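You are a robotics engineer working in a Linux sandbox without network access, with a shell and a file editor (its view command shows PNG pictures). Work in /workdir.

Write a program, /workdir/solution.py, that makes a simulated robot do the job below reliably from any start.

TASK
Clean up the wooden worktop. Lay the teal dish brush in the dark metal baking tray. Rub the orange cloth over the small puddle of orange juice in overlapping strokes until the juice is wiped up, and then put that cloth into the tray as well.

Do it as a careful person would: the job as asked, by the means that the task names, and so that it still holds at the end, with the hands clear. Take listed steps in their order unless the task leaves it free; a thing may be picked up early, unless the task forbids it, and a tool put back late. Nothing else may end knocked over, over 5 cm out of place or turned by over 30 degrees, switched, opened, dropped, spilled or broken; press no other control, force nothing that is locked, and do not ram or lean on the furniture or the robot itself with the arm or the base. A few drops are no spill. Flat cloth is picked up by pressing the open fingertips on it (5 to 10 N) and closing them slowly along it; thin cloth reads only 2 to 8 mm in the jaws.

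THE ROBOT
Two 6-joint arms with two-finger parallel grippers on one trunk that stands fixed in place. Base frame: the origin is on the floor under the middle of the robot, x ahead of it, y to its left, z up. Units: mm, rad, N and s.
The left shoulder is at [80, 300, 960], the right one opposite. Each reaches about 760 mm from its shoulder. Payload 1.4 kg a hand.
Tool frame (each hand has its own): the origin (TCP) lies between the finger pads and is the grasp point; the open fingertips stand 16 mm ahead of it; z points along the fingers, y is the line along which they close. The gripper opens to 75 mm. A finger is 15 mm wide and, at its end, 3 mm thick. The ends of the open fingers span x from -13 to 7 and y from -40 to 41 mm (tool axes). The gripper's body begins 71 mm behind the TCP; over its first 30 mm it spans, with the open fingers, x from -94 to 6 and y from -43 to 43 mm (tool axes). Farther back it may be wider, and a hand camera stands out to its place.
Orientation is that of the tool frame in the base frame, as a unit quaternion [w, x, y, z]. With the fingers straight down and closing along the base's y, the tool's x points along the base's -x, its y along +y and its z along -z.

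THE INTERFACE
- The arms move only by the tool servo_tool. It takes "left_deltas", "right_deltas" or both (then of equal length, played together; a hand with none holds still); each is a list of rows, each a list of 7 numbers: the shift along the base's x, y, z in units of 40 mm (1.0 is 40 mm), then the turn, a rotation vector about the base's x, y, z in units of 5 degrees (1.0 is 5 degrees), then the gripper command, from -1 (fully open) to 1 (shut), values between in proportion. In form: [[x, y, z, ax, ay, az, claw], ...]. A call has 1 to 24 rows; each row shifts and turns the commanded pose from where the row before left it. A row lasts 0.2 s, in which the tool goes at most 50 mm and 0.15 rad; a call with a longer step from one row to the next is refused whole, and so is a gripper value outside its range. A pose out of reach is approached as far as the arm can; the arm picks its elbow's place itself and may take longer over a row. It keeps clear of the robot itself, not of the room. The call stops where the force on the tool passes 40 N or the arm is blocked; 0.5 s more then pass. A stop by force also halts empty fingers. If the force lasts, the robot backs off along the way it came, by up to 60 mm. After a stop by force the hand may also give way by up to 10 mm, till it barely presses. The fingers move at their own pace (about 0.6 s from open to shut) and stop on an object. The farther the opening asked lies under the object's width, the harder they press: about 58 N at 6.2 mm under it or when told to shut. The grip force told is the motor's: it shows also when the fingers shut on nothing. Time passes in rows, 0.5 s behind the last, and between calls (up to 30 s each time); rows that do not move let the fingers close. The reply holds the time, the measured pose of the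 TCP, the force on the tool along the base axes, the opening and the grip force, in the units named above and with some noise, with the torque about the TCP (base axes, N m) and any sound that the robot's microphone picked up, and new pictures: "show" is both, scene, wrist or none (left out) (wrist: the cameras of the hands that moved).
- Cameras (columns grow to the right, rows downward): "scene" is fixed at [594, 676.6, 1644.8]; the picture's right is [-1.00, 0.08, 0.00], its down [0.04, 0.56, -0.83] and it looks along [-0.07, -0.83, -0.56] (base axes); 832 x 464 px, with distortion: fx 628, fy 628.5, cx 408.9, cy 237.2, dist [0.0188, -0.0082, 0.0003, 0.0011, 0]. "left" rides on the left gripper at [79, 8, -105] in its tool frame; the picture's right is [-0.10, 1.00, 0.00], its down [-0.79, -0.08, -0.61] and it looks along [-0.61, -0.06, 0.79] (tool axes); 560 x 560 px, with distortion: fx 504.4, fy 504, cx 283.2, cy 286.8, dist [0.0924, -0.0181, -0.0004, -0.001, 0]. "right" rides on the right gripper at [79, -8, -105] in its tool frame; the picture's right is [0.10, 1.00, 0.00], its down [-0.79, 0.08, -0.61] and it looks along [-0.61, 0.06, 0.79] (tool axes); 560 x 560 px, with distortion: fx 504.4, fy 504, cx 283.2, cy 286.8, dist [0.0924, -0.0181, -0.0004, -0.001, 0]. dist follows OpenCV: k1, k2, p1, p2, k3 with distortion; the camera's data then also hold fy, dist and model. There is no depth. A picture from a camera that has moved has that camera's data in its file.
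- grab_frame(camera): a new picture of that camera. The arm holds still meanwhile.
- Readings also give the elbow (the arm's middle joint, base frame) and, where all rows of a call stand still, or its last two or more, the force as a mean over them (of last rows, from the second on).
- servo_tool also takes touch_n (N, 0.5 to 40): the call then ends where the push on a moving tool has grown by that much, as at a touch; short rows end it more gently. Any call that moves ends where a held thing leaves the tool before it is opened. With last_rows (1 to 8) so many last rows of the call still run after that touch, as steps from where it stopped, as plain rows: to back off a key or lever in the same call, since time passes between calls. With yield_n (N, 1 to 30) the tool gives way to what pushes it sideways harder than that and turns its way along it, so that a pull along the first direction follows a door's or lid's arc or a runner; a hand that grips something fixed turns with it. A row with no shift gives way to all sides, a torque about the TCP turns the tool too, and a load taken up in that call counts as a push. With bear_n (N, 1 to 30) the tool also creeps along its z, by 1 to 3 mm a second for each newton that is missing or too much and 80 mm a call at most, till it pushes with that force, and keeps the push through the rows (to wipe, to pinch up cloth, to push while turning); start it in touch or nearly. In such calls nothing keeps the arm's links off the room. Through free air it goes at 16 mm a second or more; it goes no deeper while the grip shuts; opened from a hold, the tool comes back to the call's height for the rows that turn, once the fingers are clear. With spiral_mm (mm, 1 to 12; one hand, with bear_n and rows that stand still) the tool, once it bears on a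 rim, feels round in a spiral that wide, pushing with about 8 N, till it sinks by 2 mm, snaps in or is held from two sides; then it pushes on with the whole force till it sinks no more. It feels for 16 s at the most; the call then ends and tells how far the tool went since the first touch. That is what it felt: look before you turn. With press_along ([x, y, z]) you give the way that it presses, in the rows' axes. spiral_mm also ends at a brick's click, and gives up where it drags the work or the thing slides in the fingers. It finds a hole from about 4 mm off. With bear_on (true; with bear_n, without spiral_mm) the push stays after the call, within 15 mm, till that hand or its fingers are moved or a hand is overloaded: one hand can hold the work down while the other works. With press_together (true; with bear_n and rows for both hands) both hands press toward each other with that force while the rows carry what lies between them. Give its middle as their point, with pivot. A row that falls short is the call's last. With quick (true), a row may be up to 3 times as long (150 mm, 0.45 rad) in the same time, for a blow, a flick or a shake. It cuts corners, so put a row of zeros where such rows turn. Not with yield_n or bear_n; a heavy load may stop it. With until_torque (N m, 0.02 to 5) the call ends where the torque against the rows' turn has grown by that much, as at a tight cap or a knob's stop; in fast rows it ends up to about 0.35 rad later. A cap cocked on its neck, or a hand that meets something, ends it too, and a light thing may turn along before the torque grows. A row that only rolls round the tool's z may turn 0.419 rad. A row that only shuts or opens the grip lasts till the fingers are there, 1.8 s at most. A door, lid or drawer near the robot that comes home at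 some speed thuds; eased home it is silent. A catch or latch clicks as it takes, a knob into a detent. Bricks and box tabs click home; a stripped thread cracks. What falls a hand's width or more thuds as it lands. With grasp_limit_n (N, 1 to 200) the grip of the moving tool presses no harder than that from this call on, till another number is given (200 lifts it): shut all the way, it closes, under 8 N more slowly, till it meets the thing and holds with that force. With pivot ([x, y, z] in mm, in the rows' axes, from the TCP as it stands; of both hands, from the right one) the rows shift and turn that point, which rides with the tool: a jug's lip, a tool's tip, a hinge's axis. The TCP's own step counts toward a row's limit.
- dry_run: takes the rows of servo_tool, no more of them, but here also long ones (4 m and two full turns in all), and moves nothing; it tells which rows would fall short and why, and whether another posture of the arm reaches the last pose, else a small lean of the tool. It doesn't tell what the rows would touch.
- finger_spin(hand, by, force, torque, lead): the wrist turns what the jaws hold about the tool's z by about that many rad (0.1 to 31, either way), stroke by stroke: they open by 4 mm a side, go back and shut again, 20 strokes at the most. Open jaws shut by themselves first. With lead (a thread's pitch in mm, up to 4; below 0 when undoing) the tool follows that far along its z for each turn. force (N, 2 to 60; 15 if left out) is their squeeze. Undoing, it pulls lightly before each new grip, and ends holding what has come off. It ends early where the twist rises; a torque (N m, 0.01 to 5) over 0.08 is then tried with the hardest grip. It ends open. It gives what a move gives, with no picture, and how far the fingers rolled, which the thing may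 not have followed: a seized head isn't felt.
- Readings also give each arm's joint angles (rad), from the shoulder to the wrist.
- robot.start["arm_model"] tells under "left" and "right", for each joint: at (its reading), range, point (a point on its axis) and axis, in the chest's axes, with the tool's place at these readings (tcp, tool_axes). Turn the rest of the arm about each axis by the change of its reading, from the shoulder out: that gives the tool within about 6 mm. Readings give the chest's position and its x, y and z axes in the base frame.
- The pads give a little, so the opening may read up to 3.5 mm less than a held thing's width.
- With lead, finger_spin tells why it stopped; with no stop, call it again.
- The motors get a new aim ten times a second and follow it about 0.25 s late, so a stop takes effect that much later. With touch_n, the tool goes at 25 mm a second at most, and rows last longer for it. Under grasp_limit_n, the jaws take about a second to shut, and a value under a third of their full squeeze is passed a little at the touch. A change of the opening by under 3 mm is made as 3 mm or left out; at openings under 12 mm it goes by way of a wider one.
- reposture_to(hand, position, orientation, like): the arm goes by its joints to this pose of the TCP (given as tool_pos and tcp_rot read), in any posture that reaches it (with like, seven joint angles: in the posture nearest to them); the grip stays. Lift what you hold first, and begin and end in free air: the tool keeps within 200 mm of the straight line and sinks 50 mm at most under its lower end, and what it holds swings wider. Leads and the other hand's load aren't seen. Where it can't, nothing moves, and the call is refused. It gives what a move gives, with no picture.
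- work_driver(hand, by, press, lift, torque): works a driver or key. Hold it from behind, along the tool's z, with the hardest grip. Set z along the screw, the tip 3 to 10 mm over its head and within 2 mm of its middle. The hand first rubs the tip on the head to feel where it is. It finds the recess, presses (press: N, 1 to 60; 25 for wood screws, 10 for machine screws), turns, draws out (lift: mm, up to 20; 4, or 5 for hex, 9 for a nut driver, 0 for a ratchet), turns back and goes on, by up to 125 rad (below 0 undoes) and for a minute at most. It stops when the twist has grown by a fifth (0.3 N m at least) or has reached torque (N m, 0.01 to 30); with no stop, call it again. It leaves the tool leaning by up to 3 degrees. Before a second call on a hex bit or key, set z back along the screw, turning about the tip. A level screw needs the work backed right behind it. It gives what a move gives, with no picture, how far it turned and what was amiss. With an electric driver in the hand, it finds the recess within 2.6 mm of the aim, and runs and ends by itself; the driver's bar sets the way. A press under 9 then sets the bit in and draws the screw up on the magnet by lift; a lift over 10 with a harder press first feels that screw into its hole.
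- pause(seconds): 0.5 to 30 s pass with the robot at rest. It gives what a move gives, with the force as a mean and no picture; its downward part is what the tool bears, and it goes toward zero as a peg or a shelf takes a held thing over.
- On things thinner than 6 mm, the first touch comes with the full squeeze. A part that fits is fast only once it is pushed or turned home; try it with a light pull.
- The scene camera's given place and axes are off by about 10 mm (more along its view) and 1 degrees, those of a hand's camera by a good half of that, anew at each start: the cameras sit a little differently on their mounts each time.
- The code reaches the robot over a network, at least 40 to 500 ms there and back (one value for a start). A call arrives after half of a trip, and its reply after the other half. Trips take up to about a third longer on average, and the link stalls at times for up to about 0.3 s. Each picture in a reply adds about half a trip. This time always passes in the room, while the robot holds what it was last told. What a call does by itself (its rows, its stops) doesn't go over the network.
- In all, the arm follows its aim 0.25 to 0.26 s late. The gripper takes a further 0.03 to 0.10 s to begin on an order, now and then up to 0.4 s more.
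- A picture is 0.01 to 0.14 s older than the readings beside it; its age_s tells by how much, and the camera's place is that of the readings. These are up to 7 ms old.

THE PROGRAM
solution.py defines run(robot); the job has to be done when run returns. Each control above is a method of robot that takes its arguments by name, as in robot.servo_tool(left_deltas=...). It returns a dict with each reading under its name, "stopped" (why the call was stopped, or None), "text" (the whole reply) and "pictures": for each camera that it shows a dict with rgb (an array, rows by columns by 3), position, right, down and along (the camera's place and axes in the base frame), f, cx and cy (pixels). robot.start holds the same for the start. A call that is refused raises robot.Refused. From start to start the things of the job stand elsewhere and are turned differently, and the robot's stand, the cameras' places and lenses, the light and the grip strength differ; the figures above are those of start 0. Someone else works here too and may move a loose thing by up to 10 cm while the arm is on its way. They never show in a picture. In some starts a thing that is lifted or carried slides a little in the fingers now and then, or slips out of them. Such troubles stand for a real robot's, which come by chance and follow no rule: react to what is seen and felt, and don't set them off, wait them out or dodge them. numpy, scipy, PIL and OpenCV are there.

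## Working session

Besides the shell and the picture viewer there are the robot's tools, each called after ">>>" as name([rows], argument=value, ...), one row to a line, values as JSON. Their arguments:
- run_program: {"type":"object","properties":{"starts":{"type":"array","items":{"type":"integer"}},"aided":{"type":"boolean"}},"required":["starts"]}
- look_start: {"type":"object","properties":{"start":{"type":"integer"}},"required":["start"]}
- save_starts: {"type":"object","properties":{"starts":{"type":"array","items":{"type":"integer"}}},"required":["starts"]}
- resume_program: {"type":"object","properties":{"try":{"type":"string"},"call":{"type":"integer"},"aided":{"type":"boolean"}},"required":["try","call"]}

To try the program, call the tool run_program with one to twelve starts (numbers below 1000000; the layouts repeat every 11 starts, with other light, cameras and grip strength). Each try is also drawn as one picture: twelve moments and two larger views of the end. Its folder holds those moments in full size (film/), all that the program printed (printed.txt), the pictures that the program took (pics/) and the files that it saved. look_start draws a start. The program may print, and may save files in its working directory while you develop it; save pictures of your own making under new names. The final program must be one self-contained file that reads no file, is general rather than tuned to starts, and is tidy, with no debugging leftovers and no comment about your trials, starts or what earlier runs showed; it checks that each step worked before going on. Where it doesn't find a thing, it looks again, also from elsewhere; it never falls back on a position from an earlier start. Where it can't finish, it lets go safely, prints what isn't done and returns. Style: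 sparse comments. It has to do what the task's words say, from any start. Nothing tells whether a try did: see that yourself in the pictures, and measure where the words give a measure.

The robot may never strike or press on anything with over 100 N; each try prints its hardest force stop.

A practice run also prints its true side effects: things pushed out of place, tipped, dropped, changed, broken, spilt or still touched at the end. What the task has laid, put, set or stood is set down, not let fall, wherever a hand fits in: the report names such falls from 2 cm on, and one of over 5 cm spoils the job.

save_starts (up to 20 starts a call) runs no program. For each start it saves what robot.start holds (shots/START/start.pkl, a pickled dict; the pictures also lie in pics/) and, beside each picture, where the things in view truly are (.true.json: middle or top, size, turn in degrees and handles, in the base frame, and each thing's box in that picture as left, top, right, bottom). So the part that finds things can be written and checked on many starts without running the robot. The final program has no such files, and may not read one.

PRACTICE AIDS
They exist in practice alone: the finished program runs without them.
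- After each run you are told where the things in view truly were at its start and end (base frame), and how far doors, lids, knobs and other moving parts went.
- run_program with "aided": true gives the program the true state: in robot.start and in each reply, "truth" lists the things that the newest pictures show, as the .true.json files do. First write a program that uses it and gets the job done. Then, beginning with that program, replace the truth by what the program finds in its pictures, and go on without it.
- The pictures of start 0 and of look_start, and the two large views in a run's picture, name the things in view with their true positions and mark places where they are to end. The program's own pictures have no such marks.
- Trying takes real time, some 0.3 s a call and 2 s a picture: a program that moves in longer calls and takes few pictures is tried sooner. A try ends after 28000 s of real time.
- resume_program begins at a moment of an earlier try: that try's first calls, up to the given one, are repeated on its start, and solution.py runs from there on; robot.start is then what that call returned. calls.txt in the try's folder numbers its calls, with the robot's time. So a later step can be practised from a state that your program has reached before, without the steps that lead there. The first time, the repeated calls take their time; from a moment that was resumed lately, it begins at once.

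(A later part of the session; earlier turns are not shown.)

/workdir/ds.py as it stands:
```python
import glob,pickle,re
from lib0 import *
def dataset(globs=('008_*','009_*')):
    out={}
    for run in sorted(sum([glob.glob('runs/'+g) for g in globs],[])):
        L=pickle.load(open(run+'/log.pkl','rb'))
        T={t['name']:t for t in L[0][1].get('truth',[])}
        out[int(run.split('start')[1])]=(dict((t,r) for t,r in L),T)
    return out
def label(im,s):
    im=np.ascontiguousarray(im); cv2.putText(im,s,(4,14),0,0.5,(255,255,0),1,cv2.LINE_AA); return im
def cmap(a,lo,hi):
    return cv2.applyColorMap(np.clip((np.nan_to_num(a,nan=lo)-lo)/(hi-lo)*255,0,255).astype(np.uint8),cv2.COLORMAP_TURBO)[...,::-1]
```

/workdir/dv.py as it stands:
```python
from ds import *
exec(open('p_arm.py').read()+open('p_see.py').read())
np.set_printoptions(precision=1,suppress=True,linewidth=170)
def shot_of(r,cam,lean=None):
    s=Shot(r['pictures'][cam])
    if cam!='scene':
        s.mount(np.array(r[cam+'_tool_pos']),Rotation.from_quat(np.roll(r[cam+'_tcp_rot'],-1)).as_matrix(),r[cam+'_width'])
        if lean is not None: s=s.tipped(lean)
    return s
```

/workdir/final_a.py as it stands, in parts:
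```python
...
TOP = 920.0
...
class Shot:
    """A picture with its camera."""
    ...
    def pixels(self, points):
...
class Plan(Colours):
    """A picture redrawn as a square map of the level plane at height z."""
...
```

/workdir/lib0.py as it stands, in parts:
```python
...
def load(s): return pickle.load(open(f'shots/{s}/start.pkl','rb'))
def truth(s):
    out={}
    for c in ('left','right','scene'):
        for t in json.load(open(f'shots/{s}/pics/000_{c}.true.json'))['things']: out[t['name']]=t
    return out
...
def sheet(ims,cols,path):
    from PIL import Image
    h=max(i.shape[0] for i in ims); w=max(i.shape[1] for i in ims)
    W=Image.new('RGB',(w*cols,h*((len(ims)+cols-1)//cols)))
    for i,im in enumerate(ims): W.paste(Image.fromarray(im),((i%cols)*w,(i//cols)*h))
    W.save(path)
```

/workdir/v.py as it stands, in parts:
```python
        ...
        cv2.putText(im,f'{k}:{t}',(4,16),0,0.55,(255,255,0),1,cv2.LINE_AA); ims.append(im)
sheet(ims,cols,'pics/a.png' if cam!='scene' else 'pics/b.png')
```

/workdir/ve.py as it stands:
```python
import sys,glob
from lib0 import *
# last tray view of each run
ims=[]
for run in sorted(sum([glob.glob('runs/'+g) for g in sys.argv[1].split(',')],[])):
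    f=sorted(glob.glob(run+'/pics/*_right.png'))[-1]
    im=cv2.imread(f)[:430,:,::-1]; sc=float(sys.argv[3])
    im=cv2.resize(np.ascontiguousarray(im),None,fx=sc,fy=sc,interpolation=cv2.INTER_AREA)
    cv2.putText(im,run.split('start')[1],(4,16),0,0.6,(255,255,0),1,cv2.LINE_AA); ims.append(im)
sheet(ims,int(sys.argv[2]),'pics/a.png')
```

>>> run_program(starts=[44,48,50,51,52,53,54,56,57,58,60,66])

```text
start 44: the program ran to its end; ended at 163 s after 84 calls; force stops 0; side effects: none; picture: runs/020_start44/film.png
truly, at the start (base frame, mm): dish brush middle [598.0, -449.0, 930.0], turned 4.0 degrees; baking tray middle [685.0, -262.0, 930.0], turned -180.0 degrees; orange face cloth middle [628.0, 22.0, 923.0], its own corners [[727.0, -82.0, 923.0], [733.0, 116.0, 923.0], [534.0, 122.0, 923.0], [528.0, -75.0, 923.0]], 100% lying open; blue flannel middle [628.0, -648.0, 923.0], its own corners [[759.0, -765.0, 924.0], [747.0, -526.0, 923.0], [505.0, -536.0, 923.0], [517.0, -775.0, 925.0]], 100% lying open
truly, at the end (base frame, mm): dish brush middle [684.0, -313.0, 934.0], turned -1.0 degrees; baking tray middle [685.0, -262.0, 930.0], turned 180.0 degrees; orange face cloth middle [687.0, -249.0, 940.0], its own corners [[702.0, -295.0, 927.0], [779.0, -190.0, 934.0], [641.0, -244.0, 927.0], [580.0, -267.0, 927.0]], 48% lying open; blue flannel middle [628.0, -648.0, 923.0], its own corners [[759.0, -765.0, 924.0], [747.0, -526.0, 923.0], [505.0, -536.0, 923.0], [517.0, -775.0, 925.0]], 100% lying open
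truly, parts that move: lantern crank turns from 0 (shut) to 360 (open) degrees: -0 at the start, -0 to -0 on the way, -0 at the end; right laundry cupboard door turns from 0 (shut) to 100 (open) degrees: 0 at the start, 0 to 0 on the way, 0 at the end; bottom counters drawer slides from 0 (shut) to 95 (open) mm: 0 at the start, 0 to 0 on the way, 0 at the end; middle counters drawer slides from 0 (shut) to 95 (open) mm: 0 at the start, 0 to 0 on the way, 0 at the end; bottom pads drawer slides from 0 (shut) to 95 (open) mm: 0 at the start, 0 to 0 on the way, 0 at the end; top counters drawer slides from 0 (shut) to 95 (open) mm: 0 at the start, 0 to 0 on the way, 0 at the end; middle pads drawer slides from 0 (shut) to 95 (open) mm: 0 at the start, 0 to 0 on the way, 0 at the end; top pads drawer slides from 0 (shut) to 95 (open) mm: 0 at the start, 0 to 0 on the way, 0 at the end
Done.

start 48: the program ran to its end; ended at 172 s after 96 calls; force stops 0; side effects: none; picture: runs/020_start48/film.png
truly, at the start (base frame, mm): dish brush middle [590.0, -400.0, 930.0], turned 25.0 degrees; baking tray middle [635.0, -212.0, 930.0], turned -180.0 degrees; orange face cloth middle [578.0, 72.0, 923.0], its own corners [[677.0, -32.0, 923.0], [683.0, 166.0, 923.0], [484.0, 172.0, 923.0], [478.0, -25.0, 923.0]], 100% lying open; blue flannel middle [578.0, -598.0, 923.0], its own corners [[709.0, -715.0, 924.0], [697.0, -476.0, 923.0], [455.0, -486.0, 923.0], [467.0, -725.0, 925.0]], 100% lying open
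truly, at the end (base frame, mm): dish brush middle [639.0, -260.0, 934.0], turned 0.0 degrees; baking tray middle [635.0, -212.0, 930.0], turned 180.0 degrees; orange face cloth middle [651.0, -180.0, 938.0], its own corners [[654.0, -228.0, 928.0], [701.0, -179.0, 933.0], [637.0, -209.0, 926.0], [540.0, -221.0, 928.0]], 41% lying open; blue flannel middle [578.0, -598.0, 923.0], its own corners [[709.0, -715.0, 924.0], [697.0, -476.0, 923.0], [455.0, -486.0, 923.0], [467.0, -725.0, 925.0]], 100% lying open
truly, parts that move: lantern crank turns from 0 (shut) to 360 (open) degrees: -0 at the start, -0 to -0 on the way, -0 at the end; right laundry cupboard door turns from 0 (shut) to 100 (open) degrees: 0 at the start, 0 to 0 on the way, 0 at the end; bottom counters drawer slides from 0 (shut) to 95 (open) mm: 0 at the start, 0 to 0 on the way, 0 at the end; middle counters drawer slides from 0 (shut) to 95 (open) mm: 0 at the start, 0 to 0 on the way, 0 at the end; bottom pads drawer slides from 0 (shut) to 95 (open) mm: 0 at the start, 0 to 0 on the way, 0 at the end; second blue peg jaw turns from 0 (shut) to 15 (open) degrees: -0 at the start, -0 to -0 on the way, -0 at the end; top counters drawer slides from 0 (shut) to 95 (open) mm: 0 at the start, 0 to 0 on the way, 0 at the end; middle pads drawer slides from 0 (shut) to 95 (open) mm: 0 at the start, 0 to 0 on the way, 0 at the end
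Done.

start 50: the program ran to its end; ended at 148 s after 92 calls; force stops 0; side effects: none; picture: runs/020_start50/film.png
truly, at the start (base frame, mm): dish brush middle [593.0, -343.0, 930.0], turned 164.0 degrees; baking tray middle [635.0, -162.0, 930.0], turned -180.0 degrees; orange face cloth middle [578.0, 122.0, 923.0], its own corners [[677.0, 18.0, 923.0], [683.0, 216.0, 923.0], [484.0, 222.0, 923.0], [478.0, 25.0, 923.0]], 100% lying open; blue flannel middle [578.0, -548.0, 923.0], its own corners [[709.0, -665.0, 924.0], [697.0, -426.0, 923.0], [455.0, -436.0, 923.0], [467.0, -675.0, 925.0]], 100% lying open; right laundry cupboard door middle [459.0, -449.0, 511.0], turned to 0.0 degrees (shut 0.0, open 100.0)
truly, at the end (base frame, mm): dish brush middle [622.0, -225.0, 934.0], turned 178.0 degrees; baking tray middle [635.0, -162.0, 930.0], turned 180.0 degrees; orange face cloth middle [641.0, -153.0, 937.0], its own corners [[670.0, -165.0, 927.0], [752.0, -186.0, 935.0], [692.0, -109.0, 927.0], [527.0, -188.0, 927.0]], 47% lying open; blue flannel middle [578.0, -548.0, 923.0], its own corners [[709.0, -665.0, 924.0], [697.0, -426.0, 923.0], [455.0, -436.0, 923.0], [467.0, -675.0, 925.0]], 100% lying open
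truly, parts that move: right laundry cupboard door turns from 0 (shut) to 100 (open) degrees: 0 at the start, 0 to 0 on the way, 0 at the end; lantern crank turns from 0 (shut) to 360 (open) degrees: -0 at the start, -0 to -0 on the way, -0 at the end; bottom counters drawer slides from 0 (shut) to 95 (open) mm: 0 at the start, 0 to 0 on the way, 0 at the end; middle counters drawer slides from 0 (shut) to 95 (open) mm: 0 at the start, 0 to 0 on the way, 0 at the end; bottom pads drawer slides from 0 (shut) to 95 (open) mm: 0 at the start, 0 to 0 on the way, 0 at the end; top counters drawer slides from 0 (shut) to 95 (open) mm: 0 at the start, 0 to 0 on the way, 0 at the end; middle pads drawer slides from 0 (shut) to 95 (open) mm: 0 at the start, 0 to 0 on the way, 0 at the end; top pads drawer slides from 0 (shut) to 95 (open) mm: 0 at the start, 0 to 0 on the way, 0 at the end
Done.

start 51: the program ran to its end; ended at 173 s after 85 calls; force stops 0; side effects: none; picture: runs/020_start51/film.png
truly, at the start (base frame, mm): dish brush middle [560.0, -368.0, 930.0], turned -180.0 degrees; baking tray middle [635.0, -162.0, 930.0], turned -180.0 degrees; orange face cloth middle [578.0, 122.0, 923.0], its own corners [[677.0, 18.0, 923.0], [683.0, 216.0, 923.0], [484.0, 222.0, 923.0], [478.0, 25.0, 923.0]], 100% lying open; blue flannel middle [578.0, -548.0, 923.0], its own corners [[709.0, -665.0, 924.0], [697.0, -426.0, 923.0], [455.0, -436.0, 923.0], [467.0, -675.0, 925.0]], 100% lying open; right laundry cupboard door middle [459.0, -449.0, 511.0], turned to 0.0 degrees (shut 0.0, open 100.0)
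truly, at the end (base frame, mm): dish brush middle [615.0, -219.0, 934.0], turned 180.0 degrees; baking tray middle [635.0, -162.0, 930.0], turned 180.0 degrees; orange face cloth middle [651.0, -158.0, 936.0], its own corners [[708.0, -136.0, 927.0], [726.0, -191.0, 927.0], [648.0, -68.0, 927.0], [528.0, -178.0, 927.0]], 57% lying open; blue flannel middle [578.0, -548.0, 923.0], its own corners [[709.0, -665.0, 924.0], [697.0, -426.0, 923.0], [455.0, -436.0, 923.0], [467.0, -675.0, 925.0]], 100% lying open
truly, parts that move: right laundry cupboard door turns from 0 (shut) to 100 (open) degrees: 0 at the start, 0 to 0 on the way, 0 at the end; bottom counters drawer slides from 0 (shut) to 95 (open) mm: 0 at the start, 0 to 0 on the way, 0 at the end; middle counters drawer slides from 0 (shut) to 95 (open) mm: 0 at the start, 0 to 0 on the way, 0 at the end; bottom pads drawer slides from 0 (shut) to 95 (open) mm: 0 at the start, 0 to 0 on the way, 0 at the end; top counters drawer slides from 0 (shut) to 95 (open) mm: 0 at the start, 0 to 0 on the way, 0 at the end; middle pads drawer slides from 0 (shut) to 95 (open) mm: 0 at the start, 0 to 0 on the way, 0 at the end; top pads drawer slides from 0 (shut) to 95 (open) mm: 0 at the start, 0 to 0 on the way, 0 at the end; bottom nuts drawer slides from 0 (shut) to 95 (open) mm: 0 at the start, 0 to 0 on the way, 0 at the end
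Done.

start 52: the program ran to its end; ended at 182 s after 102 calls; force stops 0; side effects: none; picture: runs/020_start52/film.png
truly, at the start (base frame, mm): dish brush middle [589.0, -465.0, 930.0], turned 3.0 degrees; baking tray middle [685.0, -262.0, 930.0], turned -180.0 degrees; orange face cloth middle [628.0, 22.0, 923.0], its own corners [[727.0, -82.0, 923.0], [733.0, 116.0, 923.0], [534.0, 122.0, 923.0], [528.0, -75.0, 923.0]], 100% lying open; blue flannel middle [628.0, -648.0, 923.0], its own corners [[759.0, -765.0, 924.0], [747.0, -526.0, 923.0], [505.0, -536.0, 923.0], [517.0, -775.0, 925.0]], 100% lying open
truly, at the end (base frame, mm): dish brush middle [694.0, -331.0, 934.0], turned 0.0 degrees; baking tray middle [685.0, -263.0, 930.0], turned -180.0 degrees; orange face cloth middle [702.0, -264.0, 937.0], its own corners [[722.0, -283.0, 927.0], [813.0, -291.0, 935.0], [739.0, -232.0, 929.0], [589.0, -300.0, 927.0]], 53% lying open; blue flannel middle [628.0, -648.0, 923.0], its own corners [[759.0, -765.0, 924.0], [747.0, -526.0, 923.0], [505.0, -536.0, 923.0], [517.0, -775.0, 925.0]], 100% lying open
truly, parts that move: lantern crank turns from 0 (shut) to 360 (open) degrees: -0 at the start, -0 to -0 on the way, -0 at the end; lantern button slides from 0 (shut) to 2 (open) mm: -0 at the start, -0 to -0 on the way, -0 at the end; right laundry cupboard door turns from 0 (shut) to 100 (open) degrees: 0 at the start, 0 to 0 on the way, 0 at the end; bottom counters drawer slides from 0 (shut) to 95 (open) mm: 0 at the start, 0 to 0 on the way, 0 at the end; middle counters drawer slides from 0 (shut) to 95 (open) mm: 0 at the start, 0 to 0 on the way, 0 at the end; bottom pads drawer slides from 0 (shut) to 95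 (open) mm: 0 at the start, 0 to 0 on the way, 0 at the end; second green peg jaw turns from 0 (shut) to 15 (open) degrees: -0 at the start, -0 to -0 on the way, -0 at the end; top counters drawer slides from 0 (shut) to 95 (open) mm: 0 at the start, 0 to 0 on the way, 0 at the end
Done.

start 53: the program ran to its end; ended at 157 s after 94 calls; force stops 0; side effects: none; picture: runs/020_start53/film.png
truly, at the start (base frame, mm): dish brush middle [565.0, -399.0, 929.0], turned 2.0 degrees; baking tray middle [685.0, -212.0, 930.0], turned -180.0 degrees; orange face cloth middle [628.0, 72.0, 923.0], its own corners [[727.0, -32.0, 923.0], [733.0, 166.0, 923.0], [534.0, 172.0, 923.0], [528.0, -25.0, 923.0]], 100% lying open; blue flannel middle [628.0, -598.0, 923.0], its own corners [[759.0, -715.0, 924.0], [747.0, -476.0, 923.0], [505.0, -486.0, 923.0], [517.0, -725.0, 925.0]], 100% lying open
truly, at the end (base frame, mm): dish brush middle [704.0, -274.0, 934.0], turned -1.0 degrees; baking tray middle [685.0, -212.0, 930.0], turned -180.0 degrees; orange face cloth middle [691.0, -184.0, 940.0], its own corners [[711.0, -269.0, 927.0], [741.0, -183.0, 927.0], [676.0, -216.0, 927.0], [586.0, -231.0, 927.0]], 42% lying open; blue flannel middle [628.0, -598.0, 923.0], its own corners [[759.0, -715.0, 924.0], [747.0, -476.0, 923.0], [505.0, -486.0, 923.0], [517.0, -725.0, 925.0]], 100% lying open
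truly, parts that move: lantern crank turns from 0 (shut) to 360 (open) degrees: -0 at the start, -0 to -0 on the way, -0 at the end; right laundry cupboard door turns from 0 (shut) to 100 (open) degrees: 0 at the start, 0 to 0 on the way, 0 at the end; bottom counters drawer slides from 0 (shut) to 95 (open) mm: 0 at the start, 0 to 0 on the way, 0 at the end; middle counters drawer slides from 0 (shut) to 95 (open) mm: 0 at the start, 0 to 0 on the way, 0 at the end; bottom pads drawer slides from 0 (shut) to 95 (open) mm: 0 at the start, 0 to 0 on the way, 0 at the end; top counters drawer slides from 0 (shut) to 95 (open) mm: 0 at the start, 0 to 0 on the way, 0 at the end; middle pads drawer slides from 0 (shut) to 95 (open) mm: 0 at the start, 0 to 0 on the way, 0 at the end; top pads drawer slides from 0 (shut) to 95 (open) mm: 0 at the start, 0 to 0 on the way, 0 at the end
Done.

start 54: the program ran to its end; ended at 164 s after 91 calls; force stops 0; side effects: none; picture: runs/020_start54/film.png
truly, at the start (base frame, mm): dish brush middle [560.0, -333.0, 930.0], turned -162.0 degrees; baking tray middle [635.0, -162.0, 930.0], turned -180.0 degrees; orange face cloth middle [578.0, 122.0, 923.0], its own corners [[677.0, 18.0, 923.0], [683.0, 216.0, 923.0], [484.0, 222.0, 923.0], [478.0, 25.0, 923.0]], 100% lying open; blue flannel middle [578.0, -548.0, 923.0], its own corners [[709.0, -665.0, 924.0], [697.0, -426.0, 923.0], [455.0, -436.0, 923.0], [467.0, -675.0, 925.0]], 100% lying open; right laundry cupboard door middle [459.0, -449.0, 511.0], turned to 0.0 degrees (shut 0.0, open 100.0)
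truly, at the end (base frame, mm): dish brush middle [632.0, -215.0, 934.0], turned 180.0 degrees; baking tray middle [635.0, -162.0, 930.0], turned 180.0 degrees; orange face cloth middle [633.0, -131.0, 937.0], its own corners [[629.0, -161.0, 928.0], [697.0, -127.0, 932.0], [617.0, -153.0, 927.0], [520.0, -172.0, 927.0]], 45% lying open; blue flannel middle [578.0, -548.0, 923.0], its own corners [[709.0, -665.0, 924.0], [697.0, -426.0, 923.0], [455.0, -436.0, 923.0], [467.0, -675.0, 925.0]], 100% lying open
truly, parts that move: right laundry cupboard door turns from 0 (shut) to 100 (open) degrees: 0 at the start, 0 to 0 on the way, 0 at the end; lantern crank turns from 0 (shut) to 360 (open) degrees: -0 at the start, -0 to -0 on the way, -0 at the end; bottom counters drawer slides from 0 (shut) to 95 (open) mm: 0 at the start, 0 to 0 on the way, 0 at the end; middle counters drawer slides from 0 (shut) to 95 (open) mm: 0 at the start, 0 to 0 on the way, 0 at the end; bottom pads drawer slides from 0 (shut) to 95 (open) mm: 0 at the start, 0 to 0 on the way, 0 at the end; second green peg jaw turns from 0 (shut) to 15 (open) degrees: -0 at the start, -0 to -0 on the way, -0 at the end; top counters drawer slides from 0 (shut) to 95 (open) mm: 0 at the start, 0 to 0 on the way, 0 at the end; top pads drawer slides from 0 (shut) to 95 (open) mm: 0 at the start, 0 to 0 on the way, 0 at the end
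Done.

start 56: the program ran to its end; ended at 148 s after 91 calls; force stops 0; side effects: none; picture: runs/020_start56/film.png
truly, at the start (base frame, mm): dish brush middle [613.0, -376.0, 930.0], turned -14.0 degrees; baking tray middle [635.0, -212.0, 930.0], turned -180.0 degrees; orange face cloth middle [578.0, 72.0, 923.0], its own corners [[677.0, -32.0, 923.0], [683.0, 166.0, 923.0], [484.0, 172.0, 923.0], [478.0, -25.0, 923.0]], 100% lying open; blue flannel middle [578.0, -598.0, 923.0], its own corners [[709.0, -715.0, 924.0], [697.0, -476.0, 923.0], [455.0, -486.0, 923.0], [467.0, -725.0, 925.0]], 100% lying open; right laundry cupboard door middle [459.0, -499.0, 511.0], turned to 0.0 degrees (shut 0.0, open 100.0)
truly, at the end (base frame, mm): dish brush middle [633.0, -267.0, 934.0], turned 1.0 degrees; baking tray middle [635.0, -212.0, 930.0], turned 180.0 degrees; orange face cloth middle [644.0, -189.0, 938.0], its own corners [[628.0, -221.0, 927.0], [706.0, -201.0, 932.0], [603.0, -175.0, 927.0], [523.0, -220.0, 929.0]], 49% lying open; blue flannel middle [578.0, -598.0, 923.0], its own corners [[709.0, -715.0, 924.0], [697.0, -476.0, 923.0], [455.0, -486.0, 923.0], [467.0, -725.0, 925.0]], 100% lying open
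truly, parts that move: right laundry cupboard door turns from 0 (shut) to 100 (open) degrees: 0 at the start, 0 to 0 on the way, 0 at the end; bottom counters drawer slides from 0 (shut) to 95 (open) mm: 0 at the start, 0 to 0 on the way, 0 at the end; second yellow peg jaw turns from 0 (shut) to 15 (open) degrees: -0 at the start, -0 to -0 on the way, -0 at the end; middle counters drawer slides from 0 (shut) to 95 (open) mm: 0 at the start, 0 to 0 on the way, 0 at the end; second green peg jaw turns from 0 (shut) to 15 (open) degrees: -0 at the start, -0 to -0 on the way, -0 at the end; top counters drawer slides from 0 (shut) to 95 (open) mm: 0 at the start, 0 to 0 on the way, 0 at the end; top pads drawer slides from 0 (shut) to 95 (open) mm: 0 at the start, 0 to 0 on the way, 0 at the end; middle pads drawer slides from 0 (shut) to 95 (open) mm: 0 at the start, 0 to 0 on the way, 0 at the end
Done.

start 57: the program ran to its end; ended at 157 s after 91 calls; force stops 0; side effects: none; picture: runs/020_start57/film.png
truly, at the start (base frame, mm): dish brush middle [614.0, -416.0, 930.0], turned 170.0 degrees; baking tray middle [685.0, -262.0, 930.0], turned -180.0 degrees; orange face cloth middle [628.0, 22.0, 923.0], its own corners [[727.0, -82.0, 923.0], [733.0, 116.0, 923.0], [534.0, 122.0, 923.0], [528.0, -75.0, 923.0]], 100% lying open; blue flannel middle [628.0, -648.0, 923.0], its own corners [[759.0, -765.0, 924.0], [747.0, -526.0, 923.0], [505.0, -536.0, 923.0], [517.0, -775.0, 925.0]], 100% lying open
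truly, at the end (base frame, mm): dish brush middle [694.0, -323.0, 934.0], turned 180.0 degrees; baking tray middle [685.0, -262.0, 930.0], turned -180.0 degrees; orange face cloth middle [698.0, -244.0, 938.0], its own corners [[698.0, -273.0, 927.0], [739.0, -236.0, 929.0], [739.0, -274.0, 928.0], [590.0, -282.0, 927.0]], 45% lying open; blue flannel middle [628.0, -648.0, 923.0], its own corners [[759.0, -765.0, 924.0], [747.0, -526.0, 923.0], [505.0, -536.0, 923.0], [517.0, -775.0, 925.0]], 100% lying open
truly, parts that move: lantern crank turns from 0 (shut) to 360 (open) degrees: -0 at the start, -0 to -0 on the way, -0 at the end; lantern button slides from 0 (shut) to 2 (open) mm: -0 at the start, -0 to -0 on the way, -0 at the end; bottom counters drawer slides from 0 (shut) to 95 (open) mm: 0 at the start, 0 to 0 on the way, 0 at the end; middle counters drawer slides from 0 (shut) to 95 (open) mm: 0 at the start, 0 to 0 on the way, 0 at the end; second yellow peg jaw turns from 0 (shut) to 15 (open) degrees: -0 at the start, -0 to -0 on the way, -0 at the end; bottom pads drawer slides from 0 (shut) to 95 (open) mm: 0 at the start, 0 to 0 on the way, 0 at the end; second green peg jaw turns from 0 (shut) to 15 (open) degrees: -0 at the start, -0 to -0 on the way, -0 at the end; top counters drawer slides from 0 (shut) to 95 (open) mm: 0 at the start, 0 to 0 on the way, 0 at the end
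Done.

start 58: the program ran to its end; ended at 153 s after 89 calls; force stops 0; side effects: none; picture: runs/020_start58/film.png
truly, at the start (base frame, mm): dish brush middle [546.0, -343.0, 930.0], turned 159.0 degrees; baking tray middle [635.0, -162.0, 930.0], turned -180.0 degrees; orange face cloth middle [578.0, 122.0, 923.0], its own corners [[677.0, 18.0, 923.0], [683.0, 216.0, 923.0], [484.0, 222.0, 923.0], [478.0, 25.0, 923.0]], 100% lying open; blue flannel middle [578.0, -548.0, 923.0], its own corners [[709.0, -665.0, 924.0], [697.0, -426.0, 923.0], [455.0, -436.0, 923.0], [467.0, -675.0, 925.0]], 100% lying open; right laundry cupboard door middle [459.0, -449.0, 511.0], turned to 0.0 degrees (shut 0.0, open 100.0)
truly, at the end (base frame, mm): dish brush middle [622.0, -225.0, 934.0], turned 180.0 degrees; baking tray middle [635.0, -162.0, 930.0], turned -180.0 degrees; orange face cloth middle [641.0, -159.0, 936.0], its own corners [[694.0, -144.0, 927.0], [690.0, -164.0, 927.0], [648.0, -68.0, 927.0], [515.0, -175.0, 927.0]], 54% lying open; blue flannel middle [578.0, -548.0, 923.0], its own corners [[709.0, -665.0, 924.0], [697.0, -426.0, 923.0], [455.0, -436.0, 923.0], [467.0, -675.0, 925.0]], 100% lying open
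truly, parts that move: right laundry cupboard door turns from 0 (shut) to 100 (open) degrees: 0 at the start, 0 to 0 on the way, 0 at the end; lantern crank turns from 0 (shut) to 360 (open) degrees: -0 at the start, -0 to -0 on the way, -0 at the end; bottom counters drawer slides from 0 (shut) to 95 (open) mm: 0 at the start, 0 to 0 on the way, 0 at the end; middle counters drawer slides from 0 (shut) to 95 (open) mm: 0 at the start, 0 to 0 on the way, 0 at the end; second yellow peg jaw turns from 0 (shut) to 15 (open) degrees: -0 at the start, -0 to -0 on the way, -0 at the end; bottom pads drawer slides from 0 (shut) to 95 (open) mm: 0 at the start, 0 to 0 on the way, 0 at the end; second green peg jaw turns from 0 (shut) to 15 (open) degrees: -0 at the start, -0 to -0 on the way, -0 at the end; top counters drawer slides from 0 (shut) to 95 (open) mm: 0 at the start, 0 to 0 on the way, 0 at the end
Done.

start 60: the program ran to its end; ended at 172 s after 90 calls; force stops 0; side effects: none; picture: runs/020_start60/film.png
truly, at the start (base frame, mm): dish brush middle [548.0, -376.0, 930.0], turned -170.0 degrees; baking tray middle [635.0, -212.0, 930.0], turned -180.0 degrees; orange face cloth middle [578.0, 72.0, 923.0], its own corners [[677.0, -32.0, 923.0], [683.0, 166.0, 923.0], [484.0, 172.0, 923.0], [478.0, -25.0, 923.0]], 100% lying open; blue flannel middle [578.0, -598.0, 923.0], its own corners [[709.0, -715.0, 924.0], [697.0, -476.0, 923.0], [455.0, -486.0, 923.0], [467.0, -725.0, 925.0]], 100% lying open; right laundry cupboard door middle [459.0, -499.0, 511.0], turned to 0.0 degrees (shut 0.0, open 100.0)
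truly, at the end (base frame, mm): dish brush middle [620.0, -259.0, 934.0], turned 180.0 degrees; baking tray middle [635.0, -212.0, 930.0], turned 180.0 degrees; orange face cloth middle [636.0, -192.0, 937.0], its own corners [[659.0, -174.0, 927.0], [692.0, -178.0, 927.0], [662.0, -144.0, 936.0], [511.0, -204.0, 929.0]], 48% lying open; blue flannel middle [578.0, -598.0, 923.0], its own corners [[709.0, -715.0, 924.0], [697.0, -476.0, 923.0], [455.0, -486.0, 923.0], [467.0, -725.0, 925.0]], 100% lying open
truly, parts that move: right laundry cupboard door turns from 0 (shut) to 100 (open) degrees: 0 at the start, 0 to 0 on the way, 0 at the end; lantern crank turns from 0 (shut) to 360 (open) degrees: -0 at the start, -0 to -0 on the way, -0 at the end; lantern button slides from 0 (shut) to 2 (open) mm: -0 at the start, -0 to -0 on the way, -0 at the end; bottom counters drawer slides from 0 (shut) to 95 (open) mm: 0 at the start, 0 to 0 on the way, 0 at the end; middle counters drawer slides from 0 (shut) to 95 (open) mm: 0 at the start, 0 to 0 on the way, 0 at the end; bottom pads drawer slides from 0 (shut) to 95 (open) mm: 0 at the start, 0 to 0 on the way, 0 at the end; second blue peg jaw turns from 0 (shut) to 15 (open) degrees: -0 at the start, -0 to -0 on the way, -0 at the end; middle pads drawer slides from 0 (shut) to 95 (open) mm: 0 at the start, 0 to 0 on the way, 0 at the end
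Done.

start 66: the program ran to its end; ended at 157 s after 89 calls; force stops 0; side effects: none; picture: runs/020_start66/film.png
truly, at the start (base frame, mm): dish brush middle [598.0, -449.0, 930.0], turned 4.0 degrees; baking tray middle [685.0, -262.0, 930.0], turned -180.0 degrees; orange face cloth middle [628.0, 22.0, 923.0], its own corners [[727.0, -82.0, 923.0], [733.0, 116.0, 923.0], [534.0, 122.0, 923.0], [528.0, -75.0, 923.0]], 100% lying open; blue flannel middle [628.0, -648.0, 923.0], its own corners [[759.0, -765.0, 924.0], [747.0, -526.0, 923.0], [505.0, -536.0, 923.0], [517.0, -775.0, 925.0]], 100% lying open
truly, at the end (base frame, mm): dish brush middle [683.0, -317.0, 934.0], turned 0.0 degrees; baking tray middle [685.0, -262.0, 930.0], turned 180.0 degrees; orange face cloth middle [693.0, -231.0, 938.0], its own corners [[696.0, -269.0, 928.0], [751.0, -230.0, 933.0], [682.0, -264.0, 927.0], [598.0, -285.0, 928.0]], 43% lying open; blue flannel middle [628.0, -648.0, 923.0], its own corners [[759.0, -765.0, 924.0], [747.0, -526.0, 923.0], [505.0, -536.0, 923.0], [517.0, -775.0, 925.0]], 100% lying open
truly, parts that move: lantern crank turns from 0 (shut) to 360 (open) degrees: -0 at the start, -0 to -0 on the way, -0 at the end; right laundry cupboard door turns from 0 (shut) to 100 (open) degrees: 0 at the start, 0 to 0 on the way, 0 at the end; bottom counters drawer slides from 0 (shut) to 95 (open) mm: 0 at the start, 0 to 0 on the way, 0 at the end; middle counters drawer slides from 0 (shut) to 95 (open) mm: 0 at the start, 0 to 0 on the way, 0 at the end; bottom pads drawer slides from 0 (shut) to 95 (open) mm: 0 at the start, 0 to 0 on the way, 0 at the end; top counters drawer slides from 0 (shut) to 95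 (open) mm: 0 at the start, 0 to 0 on the way, 0 at the end; middle pads drawer slides from 0 (shut) to 95 (open) mm: 0 at the start, 0 to 0 on the way, 0 at the end; top pads drawer slides from 0 (shut) to 95 (open) mm: 0 at the start, 0 to 0 on the way, 0 at the end
Done.
```

```bash
cd /workdir && cat > vf.py <<'E'
import sys,glob,json
from dv import *
# clean runs: first and last left-camera view of the puddle place, as maps
ims=[[],[]]
for run in sorted(sum([glob.glob('runs/'+g) for g in sys.argv[1].split(',')],[])):
    n=int(run.split('start')[1]); near=np.array(truth(n%11)['baking tray']['centre'][:2])+[-143,131]
    F=[f for f in sorted(glob.glob(run+'/pics/*_left.png')) if not f.endswith('000_left.png')]
    for k,f in enumerate((F[0],F[-1])):
        d=json.load(open(f[:-3]+'json')); d['rgb']=cv2.imread(f)[...,::-1].copy(); s=Shot(d); plan=Plan(s,TOP+1,near,95,0.75)
        u,v=s.pixels(np.dstack([plan.xy,np.full(plan.xy.shape[:2],921.)]))
        im=cv2.remap(d['rgb'],u,v,cv2.INTER_CUBIC); im=(255*(im/255.)**0.75).astype(np.uint8)
        x=np.ascontiguousarray(im[::-1,::-1]); cv2.putText(x,'%d %s'%(n,['before','after %d'%(len(F)-1)][k]),(2,14),0,0.5,(0,0,255),1); ims[k].append(x)
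out=[]
for i in range(0,len(ims[0]),6): out+=ims[0][i:i+6]+ims[1][i:i+6]
sheet(out,6,'pics/b.png')
E
python3 vf.py '020_*'; python3 ve.py '020_*' 6 0.46
```

```text
(no output)
```

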